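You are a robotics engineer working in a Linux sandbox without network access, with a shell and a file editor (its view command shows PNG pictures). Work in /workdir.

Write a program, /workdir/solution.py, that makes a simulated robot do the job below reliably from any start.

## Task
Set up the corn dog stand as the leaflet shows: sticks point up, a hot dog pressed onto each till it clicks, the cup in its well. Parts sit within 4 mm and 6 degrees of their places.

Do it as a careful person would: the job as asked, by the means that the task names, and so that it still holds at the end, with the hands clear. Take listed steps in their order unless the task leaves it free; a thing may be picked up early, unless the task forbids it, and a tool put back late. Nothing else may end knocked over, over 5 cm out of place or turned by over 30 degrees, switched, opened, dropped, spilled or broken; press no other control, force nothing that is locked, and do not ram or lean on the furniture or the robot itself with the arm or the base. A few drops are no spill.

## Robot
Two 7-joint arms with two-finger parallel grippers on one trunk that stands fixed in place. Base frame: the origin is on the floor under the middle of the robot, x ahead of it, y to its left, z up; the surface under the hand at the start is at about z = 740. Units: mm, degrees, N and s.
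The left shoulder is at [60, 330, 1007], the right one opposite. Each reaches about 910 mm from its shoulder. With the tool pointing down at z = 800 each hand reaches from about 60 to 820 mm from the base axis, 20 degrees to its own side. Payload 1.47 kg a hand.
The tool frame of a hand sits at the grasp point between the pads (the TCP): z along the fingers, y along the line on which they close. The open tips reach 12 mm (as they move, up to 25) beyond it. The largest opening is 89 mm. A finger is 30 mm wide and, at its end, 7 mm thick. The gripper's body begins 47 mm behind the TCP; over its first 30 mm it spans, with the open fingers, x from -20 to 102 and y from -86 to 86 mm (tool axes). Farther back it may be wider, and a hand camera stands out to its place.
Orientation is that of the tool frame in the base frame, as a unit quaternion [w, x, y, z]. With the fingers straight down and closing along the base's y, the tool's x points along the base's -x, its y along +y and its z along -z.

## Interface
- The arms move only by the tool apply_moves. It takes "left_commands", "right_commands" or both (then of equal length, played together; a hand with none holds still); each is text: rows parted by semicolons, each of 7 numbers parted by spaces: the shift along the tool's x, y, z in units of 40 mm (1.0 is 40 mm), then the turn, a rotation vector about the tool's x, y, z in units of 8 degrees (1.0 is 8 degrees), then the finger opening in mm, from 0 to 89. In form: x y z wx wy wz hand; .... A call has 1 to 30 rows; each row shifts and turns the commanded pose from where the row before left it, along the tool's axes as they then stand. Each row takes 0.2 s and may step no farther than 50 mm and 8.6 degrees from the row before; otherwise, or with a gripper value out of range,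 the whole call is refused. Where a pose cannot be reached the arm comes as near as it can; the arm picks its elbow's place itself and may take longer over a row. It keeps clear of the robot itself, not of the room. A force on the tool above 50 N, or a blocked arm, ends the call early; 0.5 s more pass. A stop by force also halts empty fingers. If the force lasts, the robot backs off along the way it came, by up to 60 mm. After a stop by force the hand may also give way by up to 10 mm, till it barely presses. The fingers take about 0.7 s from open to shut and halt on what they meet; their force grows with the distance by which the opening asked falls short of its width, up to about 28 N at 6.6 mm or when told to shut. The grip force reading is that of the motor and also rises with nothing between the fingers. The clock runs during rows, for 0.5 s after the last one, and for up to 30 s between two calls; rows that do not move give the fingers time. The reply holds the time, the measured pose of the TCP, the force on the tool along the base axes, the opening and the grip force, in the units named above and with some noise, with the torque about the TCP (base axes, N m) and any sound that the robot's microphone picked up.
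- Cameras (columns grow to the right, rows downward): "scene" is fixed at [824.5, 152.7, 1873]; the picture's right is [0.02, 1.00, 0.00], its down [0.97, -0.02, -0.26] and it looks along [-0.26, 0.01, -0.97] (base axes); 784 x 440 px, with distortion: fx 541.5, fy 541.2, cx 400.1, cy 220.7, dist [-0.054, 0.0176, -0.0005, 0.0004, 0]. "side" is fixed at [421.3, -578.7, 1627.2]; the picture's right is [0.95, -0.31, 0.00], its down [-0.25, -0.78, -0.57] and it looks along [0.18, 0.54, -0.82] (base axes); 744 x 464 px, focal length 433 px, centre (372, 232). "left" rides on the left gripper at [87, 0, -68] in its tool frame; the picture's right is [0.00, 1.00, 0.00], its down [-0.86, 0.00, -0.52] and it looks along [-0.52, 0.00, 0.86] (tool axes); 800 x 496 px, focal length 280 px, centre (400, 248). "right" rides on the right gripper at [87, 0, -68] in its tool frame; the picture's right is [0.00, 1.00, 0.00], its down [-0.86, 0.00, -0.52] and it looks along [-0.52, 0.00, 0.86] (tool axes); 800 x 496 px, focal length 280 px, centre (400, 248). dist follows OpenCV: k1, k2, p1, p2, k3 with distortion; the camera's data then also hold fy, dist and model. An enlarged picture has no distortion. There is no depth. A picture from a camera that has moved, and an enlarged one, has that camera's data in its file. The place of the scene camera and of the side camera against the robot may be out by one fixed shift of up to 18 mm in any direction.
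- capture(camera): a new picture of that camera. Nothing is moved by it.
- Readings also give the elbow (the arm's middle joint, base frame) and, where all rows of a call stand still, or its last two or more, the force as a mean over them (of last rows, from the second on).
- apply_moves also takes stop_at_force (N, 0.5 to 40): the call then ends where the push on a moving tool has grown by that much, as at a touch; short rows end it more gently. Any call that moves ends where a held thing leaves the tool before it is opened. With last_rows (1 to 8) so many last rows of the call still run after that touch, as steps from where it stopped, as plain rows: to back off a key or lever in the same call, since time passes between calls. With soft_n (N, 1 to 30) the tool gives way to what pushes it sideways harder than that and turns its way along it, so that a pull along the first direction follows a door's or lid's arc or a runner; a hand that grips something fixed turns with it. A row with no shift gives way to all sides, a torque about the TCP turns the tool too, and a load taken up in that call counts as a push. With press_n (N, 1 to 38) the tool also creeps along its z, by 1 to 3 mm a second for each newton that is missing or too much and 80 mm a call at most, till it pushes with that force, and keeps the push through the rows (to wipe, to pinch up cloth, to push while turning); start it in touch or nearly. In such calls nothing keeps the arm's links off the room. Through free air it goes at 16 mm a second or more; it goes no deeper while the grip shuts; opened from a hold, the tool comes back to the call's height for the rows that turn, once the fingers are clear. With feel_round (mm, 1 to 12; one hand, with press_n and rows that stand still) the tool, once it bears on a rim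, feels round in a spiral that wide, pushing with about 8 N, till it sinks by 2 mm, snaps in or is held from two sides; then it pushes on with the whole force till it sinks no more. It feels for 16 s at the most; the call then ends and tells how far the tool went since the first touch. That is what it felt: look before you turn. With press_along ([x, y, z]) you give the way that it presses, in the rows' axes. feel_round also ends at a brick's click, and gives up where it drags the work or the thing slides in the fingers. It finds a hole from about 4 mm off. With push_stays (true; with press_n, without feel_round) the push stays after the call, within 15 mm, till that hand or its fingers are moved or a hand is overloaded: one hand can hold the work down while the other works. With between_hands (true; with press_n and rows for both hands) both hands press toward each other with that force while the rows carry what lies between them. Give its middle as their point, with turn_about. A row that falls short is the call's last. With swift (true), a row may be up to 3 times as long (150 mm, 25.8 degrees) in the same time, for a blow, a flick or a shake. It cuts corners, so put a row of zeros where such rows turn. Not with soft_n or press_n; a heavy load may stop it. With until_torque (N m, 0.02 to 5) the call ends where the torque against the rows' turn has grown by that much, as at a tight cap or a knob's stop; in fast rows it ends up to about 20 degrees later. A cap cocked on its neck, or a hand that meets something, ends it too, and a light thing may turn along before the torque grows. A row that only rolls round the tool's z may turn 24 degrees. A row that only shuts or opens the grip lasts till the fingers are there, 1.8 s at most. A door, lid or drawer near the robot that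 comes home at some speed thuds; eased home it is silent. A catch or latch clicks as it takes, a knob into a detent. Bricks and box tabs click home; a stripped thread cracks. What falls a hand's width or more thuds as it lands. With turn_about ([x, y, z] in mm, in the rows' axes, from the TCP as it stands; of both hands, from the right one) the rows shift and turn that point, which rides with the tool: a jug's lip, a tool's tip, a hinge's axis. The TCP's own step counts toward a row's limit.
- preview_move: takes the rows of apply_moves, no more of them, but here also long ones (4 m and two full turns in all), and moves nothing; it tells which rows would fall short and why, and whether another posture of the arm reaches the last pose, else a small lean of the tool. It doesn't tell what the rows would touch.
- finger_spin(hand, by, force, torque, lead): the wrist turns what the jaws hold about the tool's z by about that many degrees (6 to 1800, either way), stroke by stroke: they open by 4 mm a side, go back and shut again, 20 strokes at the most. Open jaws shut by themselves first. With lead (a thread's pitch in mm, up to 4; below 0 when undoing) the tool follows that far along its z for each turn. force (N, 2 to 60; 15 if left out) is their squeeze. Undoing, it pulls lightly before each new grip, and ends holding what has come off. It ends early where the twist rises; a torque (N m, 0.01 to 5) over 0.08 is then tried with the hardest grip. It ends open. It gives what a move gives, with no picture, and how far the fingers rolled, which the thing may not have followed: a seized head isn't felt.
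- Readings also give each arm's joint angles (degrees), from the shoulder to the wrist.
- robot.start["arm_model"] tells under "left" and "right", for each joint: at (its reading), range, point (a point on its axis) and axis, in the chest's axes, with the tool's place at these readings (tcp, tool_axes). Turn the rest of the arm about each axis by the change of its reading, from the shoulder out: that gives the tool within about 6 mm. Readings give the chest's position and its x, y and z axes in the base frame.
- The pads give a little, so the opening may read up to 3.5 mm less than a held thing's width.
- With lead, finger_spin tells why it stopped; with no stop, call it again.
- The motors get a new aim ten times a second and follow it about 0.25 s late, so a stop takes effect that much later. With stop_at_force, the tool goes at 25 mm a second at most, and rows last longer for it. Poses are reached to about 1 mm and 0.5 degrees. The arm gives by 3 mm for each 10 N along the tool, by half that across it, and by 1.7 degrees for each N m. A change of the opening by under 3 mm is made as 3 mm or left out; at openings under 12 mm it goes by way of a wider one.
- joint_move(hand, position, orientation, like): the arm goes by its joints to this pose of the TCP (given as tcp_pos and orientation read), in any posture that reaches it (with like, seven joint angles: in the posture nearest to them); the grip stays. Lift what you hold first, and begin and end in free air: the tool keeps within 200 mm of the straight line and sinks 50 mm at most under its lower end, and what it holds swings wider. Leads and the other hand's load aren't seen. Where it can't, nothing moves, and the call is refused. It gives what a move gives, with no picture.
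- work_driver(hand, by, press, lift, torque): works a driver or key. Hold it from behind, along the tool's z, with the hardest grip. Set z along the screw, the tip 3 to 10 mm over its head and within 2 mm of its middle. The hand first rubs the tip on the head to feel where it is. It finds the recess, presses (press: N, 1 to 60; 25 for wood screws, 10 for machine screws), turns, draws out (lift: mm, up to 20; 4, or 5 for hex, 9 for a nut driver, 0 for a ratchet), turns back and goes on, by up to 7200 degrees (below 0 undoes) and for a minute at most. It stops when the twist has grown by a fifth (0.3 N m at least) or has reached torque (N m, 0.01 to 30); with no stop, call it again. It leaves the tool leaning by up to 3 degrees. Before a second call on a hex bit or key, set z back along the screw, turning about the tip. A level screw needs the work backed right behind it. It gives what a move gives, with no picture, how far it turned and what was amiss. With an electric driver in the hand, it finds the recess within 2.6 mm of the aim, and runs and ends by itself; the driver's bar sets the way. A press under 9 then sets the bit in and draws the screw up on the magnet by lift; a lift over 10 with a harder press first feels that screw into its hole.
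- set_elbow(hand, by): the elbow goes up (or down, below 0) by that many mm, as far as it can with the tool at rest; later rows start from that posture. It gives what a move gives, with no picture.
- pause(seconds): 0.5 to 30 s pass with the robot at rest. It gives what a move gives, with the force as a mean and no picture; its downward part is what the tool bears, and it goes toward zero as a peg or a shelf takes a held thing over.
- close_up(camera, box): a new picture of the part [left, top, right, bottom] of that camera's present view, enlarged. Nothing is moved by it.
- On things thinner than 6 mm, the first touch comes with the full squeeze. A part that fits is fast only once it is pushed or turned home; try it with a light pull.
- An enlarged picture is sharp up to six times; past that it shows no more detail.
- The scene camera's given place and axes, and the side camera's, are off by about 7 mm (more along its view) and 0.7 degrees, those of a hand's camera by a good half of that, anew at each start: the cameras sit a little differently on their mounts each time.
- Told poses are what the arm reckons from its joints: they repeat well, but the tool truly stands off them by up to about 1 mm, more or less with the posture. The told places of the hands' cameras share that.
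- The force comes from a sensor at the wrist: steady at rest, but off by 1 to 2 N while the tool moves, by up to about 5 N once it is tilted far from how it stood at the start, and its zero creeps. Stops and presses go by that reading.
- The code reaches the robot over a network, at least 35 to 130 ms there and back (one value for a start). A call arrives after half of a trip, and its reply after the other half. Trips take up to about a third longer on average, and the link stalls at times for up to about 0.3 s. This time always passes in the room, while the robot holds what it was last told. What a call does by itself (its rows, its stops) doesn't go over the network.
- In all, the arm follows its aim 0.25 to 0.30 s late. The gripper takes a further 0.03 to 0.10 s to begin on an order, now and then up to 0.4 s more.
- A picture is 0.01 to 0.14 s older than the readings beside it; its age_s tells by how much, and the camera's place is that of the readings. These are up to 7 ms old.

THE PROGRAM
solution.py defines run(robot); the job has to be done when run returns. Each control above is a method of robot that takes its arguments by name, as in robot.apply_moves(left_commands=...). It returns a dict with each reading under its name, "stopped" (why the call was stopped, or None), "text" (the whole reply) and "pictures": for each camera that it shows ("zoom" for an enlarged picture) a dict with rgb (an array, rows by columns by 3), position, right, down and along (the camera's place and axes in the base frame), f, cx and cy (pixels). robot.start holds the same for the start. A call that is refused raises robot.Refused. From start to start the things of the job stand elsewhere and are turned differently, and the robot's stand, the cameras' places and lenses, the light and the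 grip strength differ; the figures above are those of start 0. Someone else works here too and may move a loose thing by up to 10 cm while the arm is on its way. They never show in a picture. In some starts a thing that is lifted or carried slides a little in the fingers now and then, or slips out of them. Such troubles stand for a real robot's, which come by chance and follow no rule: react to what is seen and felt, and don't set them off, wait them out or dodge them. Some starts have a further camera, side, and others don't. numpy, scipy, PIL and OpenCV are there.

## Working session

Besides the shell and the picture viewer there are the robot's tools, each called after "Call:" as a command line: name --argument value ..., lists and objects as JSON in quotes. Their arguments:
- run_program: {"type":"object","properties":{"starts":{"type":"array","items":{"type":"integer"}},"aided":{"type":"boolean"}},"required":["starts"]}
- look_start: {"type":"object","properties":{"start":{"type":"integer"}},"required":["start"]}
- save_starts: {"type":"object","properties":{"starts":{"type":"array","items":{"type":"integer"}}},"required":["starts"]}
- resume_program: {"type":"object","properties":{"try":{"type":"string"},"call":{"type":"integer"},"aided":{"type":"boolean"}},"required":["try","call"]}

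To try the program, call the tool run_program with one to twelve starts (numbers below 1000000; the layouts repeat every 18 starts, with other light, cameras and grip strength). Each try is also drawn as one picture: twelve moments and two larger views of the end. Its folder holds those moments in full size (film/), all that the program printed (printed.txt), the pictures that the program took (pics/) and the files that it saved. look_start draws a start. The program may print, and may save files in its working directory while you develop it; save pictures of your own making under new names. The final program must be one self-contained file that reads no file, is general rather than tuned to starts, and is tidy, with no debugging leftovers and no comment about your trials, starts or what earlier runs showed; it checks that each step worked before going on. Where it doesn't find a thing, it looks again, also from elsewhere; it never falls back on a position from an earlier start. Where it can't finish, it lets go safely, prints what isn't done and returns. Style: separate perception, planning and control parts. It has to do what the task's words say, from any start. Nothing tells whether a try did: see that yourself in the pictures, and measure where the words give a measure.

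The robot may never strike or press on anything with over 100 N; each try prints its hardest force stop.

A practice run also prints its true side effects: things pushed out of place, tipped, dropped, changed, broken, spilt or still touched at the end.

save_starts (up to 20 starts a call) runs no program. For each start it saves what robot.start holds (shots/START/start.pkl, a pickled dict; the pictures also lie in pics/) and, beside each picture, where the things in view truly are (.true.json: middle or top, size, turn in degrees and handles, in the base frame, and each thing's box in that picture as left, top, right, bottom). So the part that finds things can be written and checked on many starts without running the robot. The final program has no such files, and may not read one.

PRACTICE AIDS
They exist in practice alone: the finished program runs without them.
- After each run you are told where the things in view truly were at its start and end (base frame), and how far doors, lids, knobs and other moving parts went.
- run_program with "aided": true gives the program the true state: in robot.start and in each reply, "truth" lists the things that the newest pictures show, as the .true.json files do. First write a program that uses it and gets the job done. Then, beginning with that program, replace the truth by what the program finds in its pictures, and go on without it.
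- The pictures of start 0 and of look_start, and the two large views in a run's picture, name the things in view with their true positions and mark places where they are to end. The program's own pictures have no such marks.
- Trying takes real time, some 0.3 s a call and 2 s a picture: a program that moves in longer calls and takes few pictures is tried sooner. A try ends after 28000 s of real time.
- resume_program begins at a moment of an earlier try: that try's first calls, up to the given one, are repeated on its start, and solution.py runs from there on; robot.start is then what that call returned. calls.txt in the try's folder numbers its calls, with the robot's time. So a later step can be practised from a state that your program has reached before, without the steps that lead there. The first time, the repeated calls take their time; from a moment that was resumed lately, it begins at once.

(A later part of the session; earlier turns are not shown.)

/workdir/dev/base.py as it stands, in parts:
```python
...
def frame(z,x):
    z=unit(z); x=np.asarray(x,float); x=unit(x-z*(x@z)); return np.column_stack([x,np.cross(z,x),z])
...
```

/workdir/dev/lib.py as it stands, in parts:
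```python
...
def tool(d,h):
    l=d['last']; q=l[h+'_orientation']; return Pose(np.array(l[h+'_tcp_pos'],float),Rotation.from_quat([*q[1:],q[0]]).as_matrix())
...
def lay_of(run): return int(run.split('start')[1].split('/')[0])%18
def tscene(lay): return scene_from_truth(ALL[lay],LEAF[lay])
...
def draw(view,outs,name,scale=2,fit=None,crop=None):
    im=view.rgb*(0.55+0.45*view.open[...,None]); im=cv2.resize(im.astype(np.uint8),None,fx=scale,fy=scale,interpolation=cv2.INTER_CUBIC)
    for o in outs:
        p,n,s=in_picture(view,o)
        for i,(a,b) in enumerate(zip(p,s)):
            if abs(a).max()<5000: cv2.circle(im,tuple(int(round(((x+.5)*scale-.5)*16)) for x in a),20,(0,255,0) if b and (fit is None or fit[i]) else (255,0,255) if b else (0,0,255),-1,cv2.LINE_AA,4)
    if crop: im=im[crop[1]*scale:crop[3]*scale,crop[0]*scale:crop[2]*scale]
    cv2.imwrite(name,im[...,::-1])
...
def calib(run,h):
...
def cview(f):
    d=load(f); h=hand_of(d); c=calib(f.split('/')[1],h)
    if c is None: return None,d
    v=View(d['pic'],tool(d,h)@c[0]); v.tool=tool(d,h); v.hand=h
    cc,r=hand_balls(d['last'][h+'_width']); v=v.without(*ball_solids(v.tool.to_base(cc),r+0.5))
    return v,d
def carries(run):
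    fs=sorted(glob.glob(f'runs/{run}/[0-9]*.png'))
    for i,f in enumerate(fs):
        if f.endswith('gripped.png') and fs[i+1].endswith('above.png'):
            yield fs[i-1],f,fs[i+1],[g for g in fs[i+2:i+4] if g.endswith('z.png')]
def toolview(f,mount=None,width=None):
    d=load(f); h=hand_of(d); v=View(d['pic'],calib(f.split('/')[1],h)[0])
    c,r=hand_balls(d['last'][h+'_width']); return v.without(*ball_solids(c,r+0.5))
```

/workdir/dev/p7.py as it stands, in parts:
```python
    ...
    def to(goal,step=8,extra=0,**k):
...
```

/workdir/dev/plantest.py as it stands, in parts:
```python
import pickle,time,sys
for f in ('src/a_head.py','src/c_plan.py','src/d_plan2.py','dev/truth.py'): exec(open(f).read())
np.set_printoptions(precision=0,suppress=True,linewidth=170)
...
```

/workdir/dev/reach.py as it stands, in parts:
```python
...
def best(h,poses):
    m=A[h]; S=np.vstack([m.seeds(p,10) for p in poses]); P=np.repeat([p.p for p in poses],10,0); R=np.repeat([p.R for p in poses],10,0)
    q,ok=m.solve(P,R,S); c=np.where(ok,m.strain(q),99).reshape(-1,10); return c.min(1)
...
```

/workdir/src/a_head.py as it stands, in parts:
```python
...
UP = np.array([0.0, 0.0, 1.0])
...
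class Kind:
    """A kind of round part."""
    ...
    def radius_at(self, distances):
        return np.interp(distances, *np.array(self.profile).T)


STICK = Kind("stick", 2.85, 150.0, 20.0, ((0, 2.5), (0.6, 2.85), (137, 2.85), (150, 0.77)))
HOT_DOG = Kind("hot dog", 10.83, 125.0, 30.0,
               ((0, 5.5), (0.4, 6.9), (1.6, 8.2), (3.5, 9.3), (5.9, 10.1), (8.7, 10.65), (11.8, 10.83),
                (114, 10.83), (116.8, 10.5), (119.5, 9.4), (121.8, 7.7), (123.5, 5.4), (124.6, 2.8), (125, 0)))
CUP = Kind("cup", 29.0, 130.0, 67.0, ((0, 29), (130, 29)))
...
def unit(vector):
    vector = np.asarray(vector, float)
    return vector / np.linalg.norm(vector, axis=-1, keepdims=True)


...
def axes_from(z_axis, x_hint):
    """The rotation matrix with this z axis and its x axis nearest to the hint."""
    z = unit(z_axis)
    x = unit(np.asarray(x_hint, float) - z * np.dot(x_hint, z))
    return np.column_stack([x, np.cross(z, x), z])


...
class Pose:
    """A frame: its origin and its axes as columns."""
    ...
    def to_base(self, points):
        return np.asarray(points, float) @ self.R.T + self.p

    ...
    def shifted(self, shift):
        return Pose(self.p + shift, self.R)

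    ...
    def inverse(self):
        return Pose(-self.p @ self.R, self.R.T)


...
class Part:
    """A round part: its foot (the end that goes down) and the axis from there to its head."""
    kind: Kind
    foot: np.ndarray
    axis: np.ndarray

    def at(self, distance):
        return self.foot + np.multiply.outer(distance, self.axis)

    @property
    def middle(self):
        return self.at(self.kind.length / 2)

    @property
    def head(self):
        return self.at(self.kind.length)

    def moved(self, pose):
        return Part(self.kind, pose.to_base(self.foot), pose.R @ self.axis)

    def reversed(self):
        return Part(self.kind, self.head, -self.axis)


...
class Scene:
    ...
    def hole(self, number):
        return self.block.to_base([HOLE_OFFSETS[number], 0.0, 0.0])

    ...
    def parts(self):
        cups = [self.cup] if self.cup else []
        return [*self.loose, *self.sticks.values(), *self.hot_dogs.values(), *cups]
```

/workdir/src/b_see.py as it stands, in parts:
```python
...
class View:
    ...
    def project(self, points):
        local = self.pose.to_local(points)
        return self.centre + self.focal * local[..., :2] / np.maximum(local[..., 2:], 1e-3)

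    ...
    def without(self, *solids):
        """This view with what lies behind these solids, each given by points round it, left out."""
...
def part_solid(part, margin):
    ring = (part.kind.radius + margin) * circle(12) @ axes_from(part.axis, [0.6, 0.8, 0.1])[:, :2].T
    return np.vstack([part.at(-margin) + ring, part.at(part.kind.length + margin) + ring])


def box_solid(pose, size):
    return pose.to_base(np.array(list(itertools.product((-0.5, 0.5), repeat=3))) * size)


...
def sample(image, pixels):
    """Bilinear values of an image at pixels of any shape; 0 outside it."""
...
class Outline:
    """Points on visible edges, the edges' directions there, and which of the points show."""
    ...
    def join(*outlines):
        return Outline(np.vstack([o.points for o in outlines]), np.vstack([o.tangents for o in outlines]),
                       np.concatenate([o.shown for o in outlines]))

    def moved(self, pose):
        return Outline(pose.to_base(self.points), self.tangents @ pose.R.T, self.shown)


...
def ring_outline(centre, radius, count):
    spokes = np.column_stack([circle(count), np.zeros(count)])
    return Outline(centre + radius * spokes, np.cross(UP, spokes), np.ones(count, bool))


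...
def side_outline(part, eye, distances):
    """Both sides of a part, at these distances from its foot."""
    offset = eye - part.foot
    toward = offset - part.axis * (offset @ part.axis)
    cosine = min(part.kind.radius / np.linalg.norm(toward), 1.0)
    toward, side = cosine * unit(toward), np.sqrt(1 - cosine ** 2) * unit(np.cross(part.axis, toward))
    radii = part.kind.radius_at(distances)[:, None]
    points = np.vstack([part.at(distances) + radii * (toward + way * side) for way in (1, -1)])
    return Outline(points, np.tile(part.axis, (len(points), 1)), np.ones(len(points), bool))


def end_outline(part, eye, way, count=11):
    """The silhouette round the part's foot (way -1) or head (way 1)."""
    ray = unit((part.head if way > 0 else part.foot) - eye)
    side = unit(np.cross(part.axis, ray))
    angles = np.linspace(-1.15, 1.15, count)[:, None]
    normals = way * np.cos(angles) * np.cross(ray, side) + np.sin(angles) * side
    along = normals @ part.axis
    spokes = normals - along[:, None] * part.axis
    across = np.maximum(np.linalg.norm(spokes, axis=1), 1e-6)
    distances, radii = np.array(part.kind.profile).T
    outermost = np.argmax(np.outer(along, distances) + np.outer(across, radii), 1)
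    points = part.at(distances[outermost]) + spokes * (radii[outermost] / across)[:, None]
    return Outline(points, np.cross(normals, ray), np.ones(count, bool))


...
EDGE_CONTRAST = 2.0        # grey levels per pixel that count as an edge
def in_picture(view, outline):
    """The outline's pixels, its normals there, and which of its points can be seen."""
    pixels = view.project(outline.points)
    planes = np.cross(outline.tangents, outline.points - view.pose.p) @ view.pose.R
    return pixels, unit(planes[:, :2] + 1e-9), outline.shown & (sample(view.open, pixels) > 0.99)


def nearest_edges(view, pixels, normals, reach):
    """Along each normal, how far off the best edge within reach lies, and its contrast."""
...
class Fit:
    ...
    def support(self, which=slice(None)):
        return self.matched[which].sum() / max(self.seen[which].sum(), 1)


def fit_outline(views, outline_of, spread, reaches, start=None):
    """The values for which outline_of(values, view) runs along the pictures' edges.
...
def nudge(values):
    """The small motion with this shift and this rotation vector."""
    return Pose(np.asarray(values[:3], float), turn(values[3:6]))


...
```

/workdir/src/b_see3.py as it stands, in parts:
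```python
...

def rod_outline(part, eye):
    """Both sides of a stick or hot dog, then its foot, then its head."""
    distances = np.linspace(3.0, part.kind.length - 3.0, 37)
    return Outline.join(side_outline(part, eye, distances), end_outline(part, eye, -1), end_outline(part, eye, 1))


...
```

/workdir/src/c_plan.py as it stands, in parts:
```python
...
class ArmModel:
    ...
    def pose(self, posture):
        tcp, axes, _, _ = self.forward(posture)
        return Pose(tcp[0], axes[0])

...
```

```bash
cd /workdir && python - <<'E'
a=open('src/a_head.py').read()
a=a.replace('''    foot: np.ndarray
    axis: np.ndarray
''','''    foot: np.ndarray
    axis: np.ndarray
    girth: float = 1.0    # how thick it looks, against its kind; a squeezed hot dog is slimmer
''')
a=a.replace("return Part(self.kind, pose.to_base(self.foot), pose.R @ self.axis)","return Part(self.kind, pose.to_base(self.foot), pose.R @ self.axis, self.girth)")
a=a.replace("return Part(self.kind, self.head, -self.axis)","return Part(self.kind, self.head, -self.axis, self.girth)")
a=a.replace('STICK = Kind("stick", 2.85, 150.0, 20.0, ((0, 2.5), (0.6, 2.85), (137, 2.85), (150, 0.77)))','STICK = Kind("stick", 2.9, 150.0, 20.0, ((0, 2.6), (0.6, 2.9), (138, 2.9), (150, 0.8)))')
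a=a.replace('10.83','10.8')
open('src/a_head.py','w').write(a)
b=open('src/b_see.py').read()
b=b.replace("radii = part.kind.radius_at(distances)[:, None]","radii = part.girth * part.kind.radius_at(distances)[:, None]")
b=b.replace("distances, radii = np.array(part.kind.profile).T","distances, radii = (np.array(part.kind.profile) * [1.0, part.girth]).T")
open('src/b_see.py','w').write(b)
s=open('src/b_see3.py').read()
s=s[:s.index('def rod_outline')]+'''def part_outline(part, eye, floor=-np.inf):
    """What shows of a part above the floor: both sides, its foot, and its head or rim."""
    sides = side_outline(part, eye, np.linspace(3.0, part.kind.length - 3.0, 37))
    if part.kind is CUP:
        head = ring_outline(np.zeros(3), CUP.radius, 60).moved(Pose(part.head, axes_from(part.axis, [1, 0.1, 0])))
    else:
        head = end_outline(part, eye, 1)
    outline = Outline.join(sides, end_outline(part, eye, -1), head)
    outline.shown = outline.points[:, 2] > floor
    return outline


SIDES, FOOT, HEAD = slice(0, 74), slice(74, 85), slice(85, None)     # the points of a part's outline


class PartFitter:
    """Fits a part to views by six values: shifts across it, sideways and along it, turns about the
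    first two of these ways (at the pivot, a distance from its foot), and a change of its girth."""

    def __init__(self, views, part, pivot=None, across=(0.3, 0.1, 1.0), floor=-np.inf):
        self.views, self.part, self.floor = views, part, floor
        pivot = part.kind.length / 2 if pivot is None else pivot
        self.frame = Pose(part.at(pivot), axes_from(part.axis, across))

    def part_at(self, values):
        part = self.part.moved(self.frame @ nudge([*values[:5], 0.0]) @ self.frame.inverse())
        return Part(part.kind, part.foot, part.axis, part.girth + values[5])

    def outline_at(self, values, view):
        return part_outline(self.part_at(values), view.pose.p, self.floor)

    def fit(self, spread, reaches, starts=(None,)):
        """The part and its fit; of several starts, the one that ends best."""
        fit = max((fit_outline(self.views, self.outline_at, spread, reaches, start) for start in starts),
                  key=lambda fit: 2 * fit.matched.sum() - fit.seen.sum())
        return self.part_at(fit.values), fit

    def likeliest(self, guesses, count, reach=3.0):
        """The guesses with the most outline points that have an edge within reach."""
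        def evidence(values):
            total = 0.0
            for view in self.views:
                pixels, normals, seen = in_picture(view, self.outline_at(values, view))
                contrast = nearest_edges(view, pixels, normals, reach)[1]
                total += (np.clip(contrast / EDGE_CONTRAST - 1.0, -1.0, 1.0) * seen).sum()
            return total

        return sorted(guesses, key=evidence, reverse=True)[:count]


def guesses_round(centres, **steps):
    """All ways of adding the steps, given by the names of a part's six values, to the centres."""
    names = ("across", "sideways", "along", "swing", "tilt", "girth")
    grid = np.array(list(itertools.product(*(steps.get(name, [0.0]) for name in names))))
    return [np.asarray(centre) + offset for centre in centres for offset in grid]
'''
open('src/b_see3.py','w').write(s)
E
cat > /tmp/b.py <<'E'
exec(open('/workdir/dev/lib.py').read())
for run in ['008_start2','008_start3','008_start5','008_start6']:
    T=tscene(lay_of(run)); T.block=calib(run,'right')[1]; B0=tscene(lay_of(run)).block; print(run,T.block.p-B0.p)
    for i,(hov,gr,ab,zs) in enumerate(carries(run)):
        v,d=cview(hov); vg,dg=cview(gr)
        p=min(T.parts(),key=lambda p:np.linalg.norm(p.middle-vg.tool.p))
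        if p.kind is CUP: continue
        p,f=PartFitter([v],p).fit([.5,3,3,.03,.005,.03],(6,3,2,2)); L=p.moved(vg.tool.inverse()); o=[]
        for g in (gr,ab):
            L,f2=PartFitter([toolview(g)],L,-L.foot@L.axis,np.cross([0,1,0],L.axis)).fit([.2,1,2,.005,.001,.05],(5,3,2,2))
            o.append('%s g%.2f %.1f %.1f %.1f'%(f2.values[1:3],L.girth,f2.support(SIDES),f2.support(FOOT),f2.support(HEAD)))
        if p.kind is HOT_DOG:
            va,da=cview(ab); held=L.moved(va.tool); k=min(range(6),key=lambda k:np.linalg.norm((T.hole(k)-held.foot)[:2]))
            s=Part(STICK,T.hole(k)-30*UP,UP); ap=unit(va.tool.R[:,2]*[1,1,0])
            F=PartFitter([va.without(part_solid(held,1))],s,14,ap,777)
            s2,f3=F.fit([.5,.5,.3,.025,.025,.03],(4,3,2,2),F.likeliest(guesses_round([np.zeros(6)],swing=np.linspace(-.04,.04,7),tilt=np.linspace(-.04,.04,5)),3))
            t=min((t for t in da['truth'] if t['name']=='pointed stick'),key=lambda t:np.linalg.norm(t['centre']-s2.middle))
            o.append('tip %s mid err %s tilt %s sup %.1f %.1f'%((s2.head-s.head)@F.frame.R[:,:2],(s2.middle-t['centre'])@F.frame.R[:,:2],t['tilt'],f3.support(SIDES),f3.support(HEAD)))
        if p.kind is HOT_DOG or abs(f2.values[2])>.7 or f2.support(FOOT)<.7: print(hov[15:19],p.kind.name[0],' | '.join(o))
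E
OMP_NUM_THREADS=1 python /tmp/b.py 2>&1 | grep -v -i -e warn
```

```text
008_start2 [ 0.1 -0.3  0. ]
/038 h [-0.7  0.3] g0.94 0.8 0.8 0.7 | [-0.1  0.7] g0.97 0.8 0.5 1.0 | tip [0.8 0.3] mid err [-0.4 -0.8] tilt 0 sup 0.7 0.6
/043 h [-0.7  0.3] g0.93 0.8 0.9 0.5 | [-0.1  0.3] g0.92 0.8 0.6 0.9 | tip [-0.4  0.4] mid err [ 0.4 -0. ] tilt 0 sup 0.9 1.0
/048 h [-0.6  0.3] g0.93 0.8 0.5 0.7 | [-0.1 -0.3] g0.92 0.9 0.7 0.9 | tip [0.6 0.1] mid err [ 0.9 -0.1] tilt 0 sup 0.9 1.0
/052 h [-0.6  0.5] g0.94 0.8 0.5 0.7 | [ 0.2 -0.7] g0.95 0.7 0.5 0.7 | tip [1.  0.2] mid err [ 0.6 -0.5] tilt 0 sup 0.9 1.0
/056 h [-0.8  0.6] g0.94 0.9 0.6 0.6 | [ 0.1 -0.5] g0.93 0.8 0.9 0.7 | tip [ 1.1 -0.3] mid err [1.8 0.2] tilt 0 sup 0.9 1.0
/061 h [0.7 2. ] g0.94 0.8 0.5 1.0 | [ 0.1 -0.4] g0.94 0.9 1.0 0.8 | tip [5.6 0.7] mid err [ 2.9 -0.1] tilt 0 sup 0.9 0.9
008_start3 [-0.  0. -0.]
/012 s [-0.7 -0.2] g0.99 0.9 1.0 0.0 | [0.4 0.9] g0.96 0.7 0.5 0.0
/039 h [ 0.1 -0.2] g0.94 0.9 0.9 0.9 | [0.1 0.3] g0.94 0.9 0.9 1.0 | tip [ 0.1 -1.6] mid err [ 0.9 -0.6] tilt 0 sup 0.8 1.0
/044 h [ 0.4 -0. ] g1.01 0.7 0.8 0.7 | [1.1 0.2] g0.90 0.8 0.9 0.8 | tip [ 1.2 -5.9] mid err [ 0.7 -0.8] tilt 2 sup 0.8 1.0
/049 h [-1.6 -0.4] g0.94 0.8 0.8 0.8 | [0.1 0.3] g0.94 0.9 0.8 0.9 | tip [-3.6 -3.3] mid err [ 0.2 -0.6] tilt 2 sup 0.8 1.0
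/053 h [-0.6 -0.1] g0.90 0.8 1.0 1.0 | [ 0.1 -0.4] g0.90 0.9 0.9 1.0 | tip [-1.9 -4.4] mid err [-0.3 -0.3] tilt 2 sup 0.9 1.0
/058 h [-0.4  0.2] g0.91 0.9 0.9 0.8 | [ 0.1 -0.5] g0.88 0.8 0.6 0.9 | tip [-0.6 -0.1] mid err [46.9  1.6] tilt 2 sup 0.5 0.5
/062 h [-0.9  0.2] g0.95 0.9 0.8 1.0 | [0.  0.3] g0.96 0.8 0.5 0.8 | tip [-2.2 -4. ] mid err [ 0.5 -0. ] tilt 2 sup 1.0 1.0
008_start5 [0.1 0.6 0. ]
/037 h [-0.9  0.2] g0.95 0.9 0.5 1.0 | [-0.1  0.4] g0.97 0.9 0.5 1.0 | tip [ 0.9 -0. ] mid err [ 0.9 -0. ] tilt 0 sup 0.9 0.9
/042 h [ 0. -0.] g0.93 0.9 1.0 0.7 | [0.  0.3] g0.92 0.9 0.7 0.9 | tip [0.1 1.5] mid err [0.4 0.8] tilt 0 sup 0.9 0.9
/047 h [-0.4  0.1] g0.93 0.9 0.7 0.9 | [ 0.1 -0.2] g0.94 0.8 1.0 0.9 | tip [1.  1.5] mid err [0.2 0.6] tilt 0 sup 1.0 1.0
/051 h [-0.2  0.3] g0.95 0.9 1.0 0.8 | [ 0.2 -0.3] g0.97 0.6 0.6 0.7 | tip [-2.4  4.6] mid err [0.1 0.9] tilt 2 sup 0.9 1.0
/055 h [-0.3  0.1] g0.95 0.8 0.7 0.7 | [-0.   0.1] g0.95 0.8 0.7 1.0 | tip [0.9 1.4] mid err [0.7 1.1] tilt 0 sup 0.8 1.0
/059 h [-0.5  0.4] g0.95 0.9 0.5 0.8 | [ 0.  -0.5] g0.96 0.8 1.0 0.9 | tip [-0.8  0.4] mid err [-0.2  1.5] tilt 0 sup 0.9 1.0
008_start6 [ 0.1  1.3 -0. ]
/007 s [-0.2  0.4] g0.99 0.9 1.0 0.0 | [0.1 0.9] g0.98 0.8 1.0 0.0
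/038 h [-0.4  0.2] g0.94 0.8 0.6 0.8 | [-0.   0.1] g0.94 0.8 0.5 0.7 | tip [-2.3 -1.4] mid err [-0.6  0.4] tilt 0 sup 0.8 1.0
/044 h [0.1 0.3] g0.94 0.8 0.6 0.6 | [ 0.  -0.2] g0.94 0.9 0.9 0.6 | tip [0.5 0.5] mid err [0.5 0.8] tilt 0 sup 0.8 1.0
/049 h [0.2 0.4] g0.94 0.8 0.9 1.0 | [0.1 0.3] g0.94 0.9 0.6 0.9 | tip [0.2 0.3] mid err [0.4 1. ] tilt 0 sup 1.0 1.0
/053 h [-0.6  0.5] g0.91 0.8 0.9 0.7 | [0.1 0.5] g0.90 0.9 0.5 1.0 | tip [1.5 0.4] mid err [1.6 1. ] tilt 0 sup 1.0 1.0
/058 h [-1.1  0.5] g0.91 0.8 0.5 1.0 | [-0.1  0.6] g0.95 0.7 0.7 0.9 | tip [0.1 0.1] mid err [ 0.5 -0.6] tilt 0 sup 0.6 1.0
/062 h [-0.6  0.1] g0.92 0.9 0.5 0.5 | [-0.1  0.2] g0.97 0.8 0.7 0.8 | tip [0.4 0.6] mid err [ 0.9 -0.2] tilt 0 sup 0.9 1.0
```

```bash
cd /workdir && cat >> src/b_see3.py <<'E'


def foot_overshoot(view, rod):
    """How far beyond its supposed foot the rod shows in the picture; below 0 if it ends sooner."""
    step, radius = 0.25, rod.kind.radius
    distances = np.arange(45.0, -45.0, -step)
    side = unit(np.cross(rod.axis, rod.foot - view.pose.p))
    pixels = view.project(rod.at(distances)[:, None] + np.outer([-1, -0.4, 0.4, 1], side)
                          * np.array([1.1 * radius + 1.6, radius, radius, 1.1 * radius + 1.6])[:, None])
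    left, inner_left, inner_right, right = np.log(sample(view.rgb, pixels) + 12.0).transpose(1, 0, 2)
    seen = (sample(view.open, pixels) > 0.99).all(1)

    def contrast(a, b):
        return np.linalg.norm(ndimage.gaussian_filter1d(a - b, 2.0, 0), axis=1)

    stands_out = np.minimum(contrast(inner_left, left), contrast(inner_right, right))
    roughly = np.argmax(np.cumsum(seen * np.clip(stands_out / 0.14 - 1.0, -1.0, 1.0)))
    change = np.linalg.norm(ndimage.gaussian_filter1d(inner_left + inner_right, 2.5, 0, order=1), axis=1)
    end = np.argmax(change * np.exp(-((distances - distances[roughly]) / 2.5) ** 2))
    silhouette = view.project(end_outline(rod, view.pose.p, -1).points[5])
    expected = np.argmin(np.linalg.norm(view.project(rod.at(distances)) - silhouette, axis=1))
    return float(distances[expected] - distances[end])
E
cat > /tmp/b.py <<'E'
exec(open('/workdir/dev/lib.py').read())
for run in ['008_start2','008_start3','008_start4','008_start5','008_start6']:
    T=tscene(lay_of(run)); o=[]
    for i,(hov,gr,ab,zs) in enumerate(carries(run)):
        v,d=cview(hov); vg,dg=cview(gr)
        if v is None: continue
        p=min(T.parts(),key=lambda p:np.linalg.norm(p.middle-vg.tool.p))
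        if p.kind is CUP: continue
        p,f=PartFitter([v],p).fit([.5,3,3,.03,.005,.03],(6,3,2,2)); L=p.moved(vg.tool.inverse())
        L,f2=PartFitter([toolview(gr)],L,-L.foot@L.axis,np.cross([0,1,0],L.axis)).fit([.01,1,.01,.005,.001,.05],(5,3,2,2))
        a=[foot_overshoot(toolview(g),L) for g in (gr,ab)]
        e=max(abs(foot_overshoot(toolview(ab),Part(L.kind,L.at(s),L.axis,L.girth))-s-a[1]) for s in (-15,-7,7,15))
        o.append('%s %.1f %.1f e%.1f'%(p.kind.name[0],a[0],a[1]-a[0],e))
    print(' | '.join(o))
E
OMP_NUM_THREADS=1 python /tmp/b.py 2>&1 | grep -v -i -e warn
```

```text
s -0.2 17.2 e0.5 | s 0.8 -0.5 e0.2 | s -0.2 -0.2 e0.2 | s 0.2 -0.2 e0.5 | s 0.2 -0.5 e0.5 | s 0.2 -0.5 e0.2 | h -1.0 6.0 e0.8 | h -0.5 -0.5 e0.8 | h -0.2 17.5 e1.0 | h -0.5 40.5 e14.0 | h -0.8 9.2 e0.8 | h -2.0 -0.5 e1.0
s 0.2 -0.5 e0.2 | s 0.2 17.5 e0.2 | s -0.2 17.5 e0.2 | s -0.2 -0.2 e0.2 | s 0.0 -0.2 e0.2 | s 0.0 -0.5 e0.5 | h -0.5 0.0 e1.0 | h -0.8 13.2 e1.0 | h 0.2 40.5 e40.2 | h -0.5 40.8 e13.0 | h -0.8 40.5 e13.2 | h -0.5 37.0 e18.5
s -0.2 -0.2 e0.5 | s -0.2 -0.2 e0.5 | s -0.5 -0.5 e0.5 | s -0.8 -0.5 e0.5 | s 0.0 -0.8 e0.2 | s -0.8 -0.2 e0.2
s -0.8 17.2 e0.2 | s -0.8 17.0 e0.2 | s -0.8 17.8 e0.2 | s -0.2 -0.8 e0.2 | s -1.0 17.2 e0.2 | s 0.0 17.5 e0.2 | h 0.0 -0.5 e1.0 | h -0.5 0.0 e1.0 | h -0.2 -38.8 e94.5 | h -0.5 40.8 e15.2 | h -0.5 41.8 e14.5 | h -0.2 3.0 e52.5
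s -0.5 16.8 e0.5 | s -0.2 18.8 e0.5 | s -0.5 19.0 e0.5 | s -0.5 42.2 e24.2 | s -0.2 -0.2 e0.5 | s 0.0 -0.2 e0.5 | h -0.2 0.0 e0.8 | h -0.2 14.8 e0.8 | h 8.2 4.8 e1.0 | h -0.8 18.2 e1.0 | h -0.5 41.0 e15.0 | h 0.0 21.5 e33.2
```

```bash
cd /workdir && python - <<'E'
s=open('src/b_see3.py').read()
s=s[:s.index('def foot_overshoot')]+'''def fitter_in_hand(views, part, tool):
    """A fitter for a part that may have slid along the pads and turned between them."""
    return PartFitter(views, part, (tool.p - part.foot) @ part.axis, np.cross(tool.R[:, 1], part.axis))


def foot_in_hand(view, part, tool):
    """The held rod, slid along itself to where the hand's own camera shows its foot."""
    view = view.without(box_solid(tool.shifted(-tool.R[:, 0] * 40), [60.0, 80.0, 60.0]))
    fitter = fitter_in_hand([view], part, tool)
    centred = fitter.fit([0.01, 1.0, 0.01, 0.004, 0.001, 0.05], (4, 2))[1].values
    starts = fitter.likeliest(guesses_round([centred], along=np.arange(-25.0, 35.0, 0.75)), 4, 1.5)
    return fitter.fit([0.01, 1.0, 20.0, 0.004, 0.001, 0.05], (2, 2), starts)
'''
open('src/b_see3.py','w').write(s)
E
cat > /tmp/b.py <<'E'
exec(open('/workdir/dev/lib.py').read())
I=Pose(np.zeros(3),np.eye(3))
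for run in ['008_start2','008_start3','008_start4','008_start5','008_start6']:
    T=tscene(lay_of(run)); o=[]
    for i,(hov,gr,ab,zs) in enumerate(carries(run)):
        v,d=cview(hov); vg,dg=cview(gr)
        if v is None: continue
        p=min(T.parts(),key=lambda p:np.linalg.norm(p.middle-vg.tool.p))
        if p.kind is CUP: continue
        p,f=PartFitter([v],p).fit([.5,3,3,.03,.005,.03],(6,3,2,2)); L=p.moved(vg.tool.inverse())
        L,f1=foot_in_hand(toolview(gr),L,I); tv=toolview(ab); L2,f2=foot_in_hand(tv,L,I)
        e=max(abs(foot_in_hand(tv,Part(L.kind,L.at(s),L.axis,L.girth),I)[1].values[2]+s-f2.values[2]) for s in (-15,7))
        o.append('%s %.1f %.1f e%.1f'%(p.kind.name[0],f1.values[2],f2.values[2],e))
    print(' | '.join(o))
E
OMP_NUM_THREADS=1 python /tmp/b.py 2>&1 | grep -v -i -e warn
```

```text
s 0.4 0.1 e0.0 | s -0.5 0.2 e4.7 | s 0.4 0.1 e0.0 | s -0.3 0.2 e0.0 | s -0.0 0.4 e0.0 | s -0.2 0.3 e0.0 | h 0.2 -0.4 e1.1 | h -0.1 0.9 e0.0 | h -0.6 0.5 e0.0 | h -0.4 1.0 e41.4 | h 0.1 0.0 e0.0 | h 1.3 0.3 e0.0
s -0.1 0.3 e0.0 | s -0.2 17.8 e0.0 | s 0.3 0.1 e0.0 | s 0.4 0.1 e0.0 | s 0.0 0.2 e0.0 | s 0.1 0.2 e0.0 | h -0.3 0.3 e0.0 | h -0.0 0.3 e0.0 | h -0.7 0.1 e0.0 | h -0.1 -0.3 e0.0 | h -0.2 -0.1 e34.7 | h -0.1 0.3 e0.0
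s 0.4 0.1 e0.0 | s 0.3 0.3 e0.0 | s 0.7 0.3 e0.0 | s 0.8 0.3 e0.0 | s 0.2 0.4 e0.0 | s 0.8 0.2 e0.0
s 0.8 0.3 e0.0 | s 0.9 0.2 e0.0 | s 0.8 0.4 e0.0 | s 0.4 0.5 e0.0 | s 1.1 0.5 e0.0 | s 0.1 0.5 e0.0 | h -0.2 -0.3 e0.0 | h -0.2 0.2 e0.0 | h -0.4 0.2 e0.0 | h -0.1 1.2 e38.8 | h -0.4 0.3 e0.0 | h -0.5 0.4 e0.0
s 0.4 0.9 e0.0 | s 0.1 0.2 e0.0 | s 0.6 0.1 e0.0 | s 0.6 -13.7 e3.9 | s 0.3 0.2 e0.0 | s 0.2 0.2 e0.0 | h -0.5 0.1 e0.0 | h -0.5 0.3 e0.0 | h 0.2 -0.0 e0.0 | h 0.2 -0.2 e0.0 | h -0.1 0.3 e0.5 | h -0.8 0.3 e0.0
```

```bash
cd /workdir && cat > /tmp/b.py <<'E'
exec(open('/workdir/dev/lib.py').read())
I=Pose(np.zeros(3),np.eye(3)); ims=[]
for run,j,ss in [('008_start6',3,(0,)),('008_start2',9,(-15,7)),('008_start3',10,(-15,7)),('008_start5',9,(-15,7))]:
    T=tscene(lay_of(run)); hov,gr,ab,zs=list(carries(run))[j]
    v,d=cview(hov); vg,dg=cview(gr)
    p=min(T.parts(),key=lambda p:np.linalg.norm(p.middle-vg.tool.p))
    p,f=PartFitter([v],p).fit([.5,3,3,.03,.005,.03],(6,3,2,2)); L=p.moved(vg.tool.inverse())
    L,f1=foot_in_hand(toolview(gr),L,I); tv=toolview(ab)
    for s in ss:
        L2,f2=foot_in_hand(tv,Part(L.kind,L.at(s),L.axis,L.girth),I); print(f2.values,f2.matched.sum(),f2.seen.sum())
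        draw(tv.without(box_solid(I.shifted([-40,0,0]),[60,80,60])),[part_outline(L2,tv.pose.p)],'/tmp/x.png',3,f2.matched,(365,40,435,330)); ims.append(cv2.imread('/tmp/x.png'))
cv2.imwrite('/tmp/m.png',np.hstack(ims))
E
OMP_NUM_THREADS=1 python /tmp/b.py 2>&1 | grep -v -i -e warn
```

```text
[  0.   -0.3 -13.7  -0.    0.   -0. ] 47 55
[ -0.    0.2 -25.4   0.    0.    0. ] 44 73
[ 0.  -0.2 -6.  -0.   0.  -0. ] 37 49
[  0.    0.1 -19.8  -0.   -0.   -0. ] 54 73
[ 0.   0.1 -7.1 -0.  -0.  -0. ] 47 53
[ -0.    0.3 -22.6   0.    0.    0. ] 43 72
[-0.   0.5 -5.7 -0.   0.   0.1] 42 48
```

View /tmp/m.png

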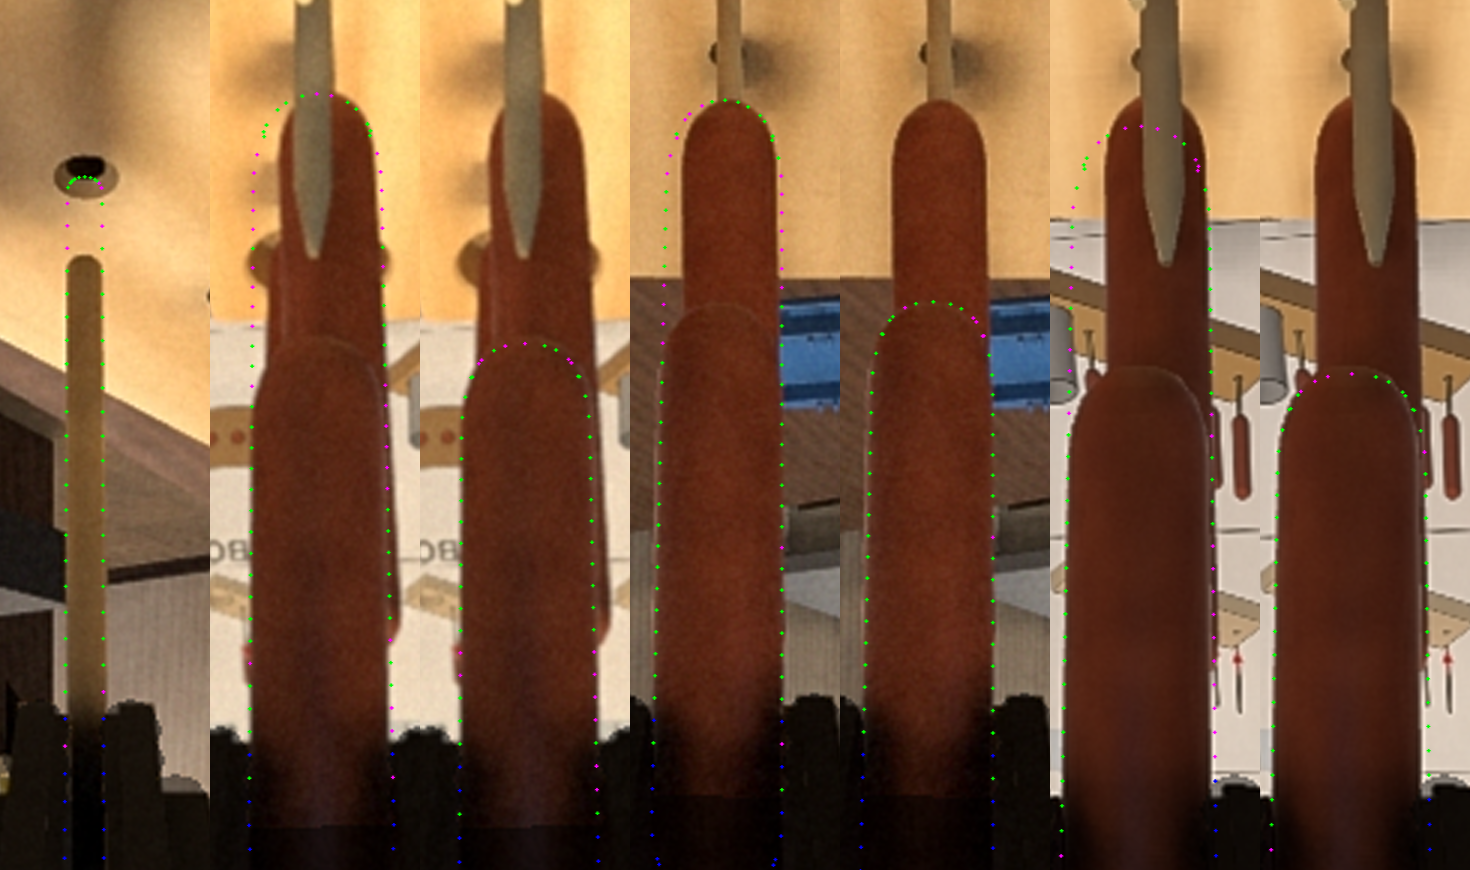

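```bash
cd /workdir && python - <<'E'
s=open('src/b_see3.py').read()
s=s[:s.index('def foot_in_hand')]+'''def check_in_hand(view, part, tool):
    """The held part as the hand's own camera shows it, and whether it sits where it was thought to."""
    fitter, spread = fitter_in_hand([view], part, tool), [0.5, 1.0, 1.5, 0.004, 0.004, 0.05]
    centred = fitter.fit(np.multiply(spread, [0.01, 1, 0.01, 1, 0.01, 1]), (4, 2))[1].values
    starts = fitter.likeliest(guesses_round([centred], along=np.arange(-6.0, 6.1, 0.75)), 2, 1.5)
    found, fit = fitter.fit(spread, (2, 2), starts)
    moved = np.abs(view.project([found.foot, found.head]) - view.project([part.foot, part.head]))[:, 1].max()
    return found, moved, fit
'''
s=s.replace("SIDES, FOOT, HEAD = slice(0, 74), slice(74, 85), slice(85, None)     # the points of a part's outline","SIDES, ENDS, FOOT, HEAD = slice(0, 74), slice(74, None), slice(74, 85), slice(85, None)   # of those points")
open('src/b_see3.py','w').write(s)
E
cat > /tmp/b.py <<'E'
exec(open('/workdir/dev/lib.py').read())
I=Pose(np.zeros(3),np.eye(3)); rng=np.random.default_rng(0); N={STICK:[],HOT_DOG:[]}; S={STICK:[],HOT_DOG:[]}
for run in ['008_start2','008_start3','008_start4','008_start5','008_start6']:
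    T=tscene(lay_of(run)); o=[]
    for i,(hov,gr,ab,zs) in enumerate(carries(run)):
        v,d=cview(hov); vg,dg=cview(gr)
        if v is None: continue
        p=min(T.parts(),key=lambda p:np.linalg.norm(p.middle-vg.tool.p))
        if p.kind is CUP: continue
        p,f=PartFitter([v],p).fit([.5,3,3,.03,.005,.03],(6,3,2,2)); L=p.moved(vg.tool.inverse())
        L,m1,f1=check_in_hand(toolview(gr),L,I); tv=toolview(ab); L2,m,f=check_in_hand(tv,L,I)
        N[L.kind].append('%.1f/%.2f'%(m,f.support(ENDS)))
        for _ in range(6):
            x=np.array([rng.normal()*2,0,rng.normal()*5,0,rng.normal()*.15,0]); P=fitter_in_hand([tv],L,I).part_at(x); _,m,f=check_in_hand(tv,P,I)
            e=np.linalg.norm(np.cross(P.foot-L.foot,L.axis))
            if m<3 and f.support(ENDS)>.4 and e>2: S[L.kind].append('%.1f/%.2f(%.0f)'%(m,f.support(ENDS),e))
for k in N: print(k.name,' '.join(N[k])); print('  missed',' '.join(S[k]))
E
OMP_NUM_THREADS=1 python /tmp/b.py 2>&1 | grep -v -i -e warn
```

```text
stick 0.4/1.00 0.4/1.00 0.5/1.00 0.5/1.00 0.9/1.00 0.7/1.00 0.8/1.00 2.0/0.55 0.4/1.00 0.4/1.00 0.3/1.00 0.3/0.91 0.3/1.00 0.6/1.00 0.6/1.00 0.7/1.00 0.7/1.00 0.6/1.00 0.6/1.00 0.6/1.00 1.2/1.00 1.2/0.73 1.3/1.00 1.2/1.00 2.2/1.00 0.6/1.00 0.1/1.00 0.4/1.00 0.4/1.00 0.4/1.00
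  missed 2.2/1.00(3) 1.3/0.77(19) 2.4/1.00(11) 2.7/0.55(3) 2.9/0.45(6) 2.4/0.45(35) 0.6/1.00(9) 2.8/0.45(10) 0.6/0.88(12) 1.4/0.45(11) 0.5/1.00(6) 0.6/1.00(7) 1.1/0.92(24) 3.0/0.55(6) 0.5/0.73(21) 2.0/0.82(22) 1.7/0.82(12) 2.6/0.55(28) 1.0/0.45(27) 2.7/0.64(20) 2.4/0.45(20) 2.2/0.45(20) 2.6/0.64(12) 1.5/1.00(2) 1.6/0.55(23) 0.4/1.00(7) 0.6/1.00(3)
hot dog 0.3/0.77 1.4/0.77 0.9/0.82 1.6/0.73 0.4/0.77 0.8/0.91 0.8/1.00 6.3/0.68 1.1/0.91 1.2/0.92 2.2/0.77 0.8/0.86 1.3/0.82 0.9/0.95 0.1/0.95 1.6/0.73 0.6/0.82 0.8/0.95 0.3/0.64 0.3/0.91 0.7/0.95 1.0/0.77 0.5/0.86 0.6/0.86
  missed 1.7/0.73(13) 0.4/0.77(4) 1.3/0.73(10) 3.0/0.77(3) 0.2/0.61(10) 0.8/0.80(4) 2.5/0.73(14) 0.8/0.82(6) 2.2/0.77(5) 1.7/0.59(26) 0.3/0.41(19) 1.9/0.73(8) 2.7/0.68(2) 1.2/0.91(2) 0.3/0.64(12) 1.2/0.64(21) 1.6/0.91(11) 1.5/0.50(22)
```

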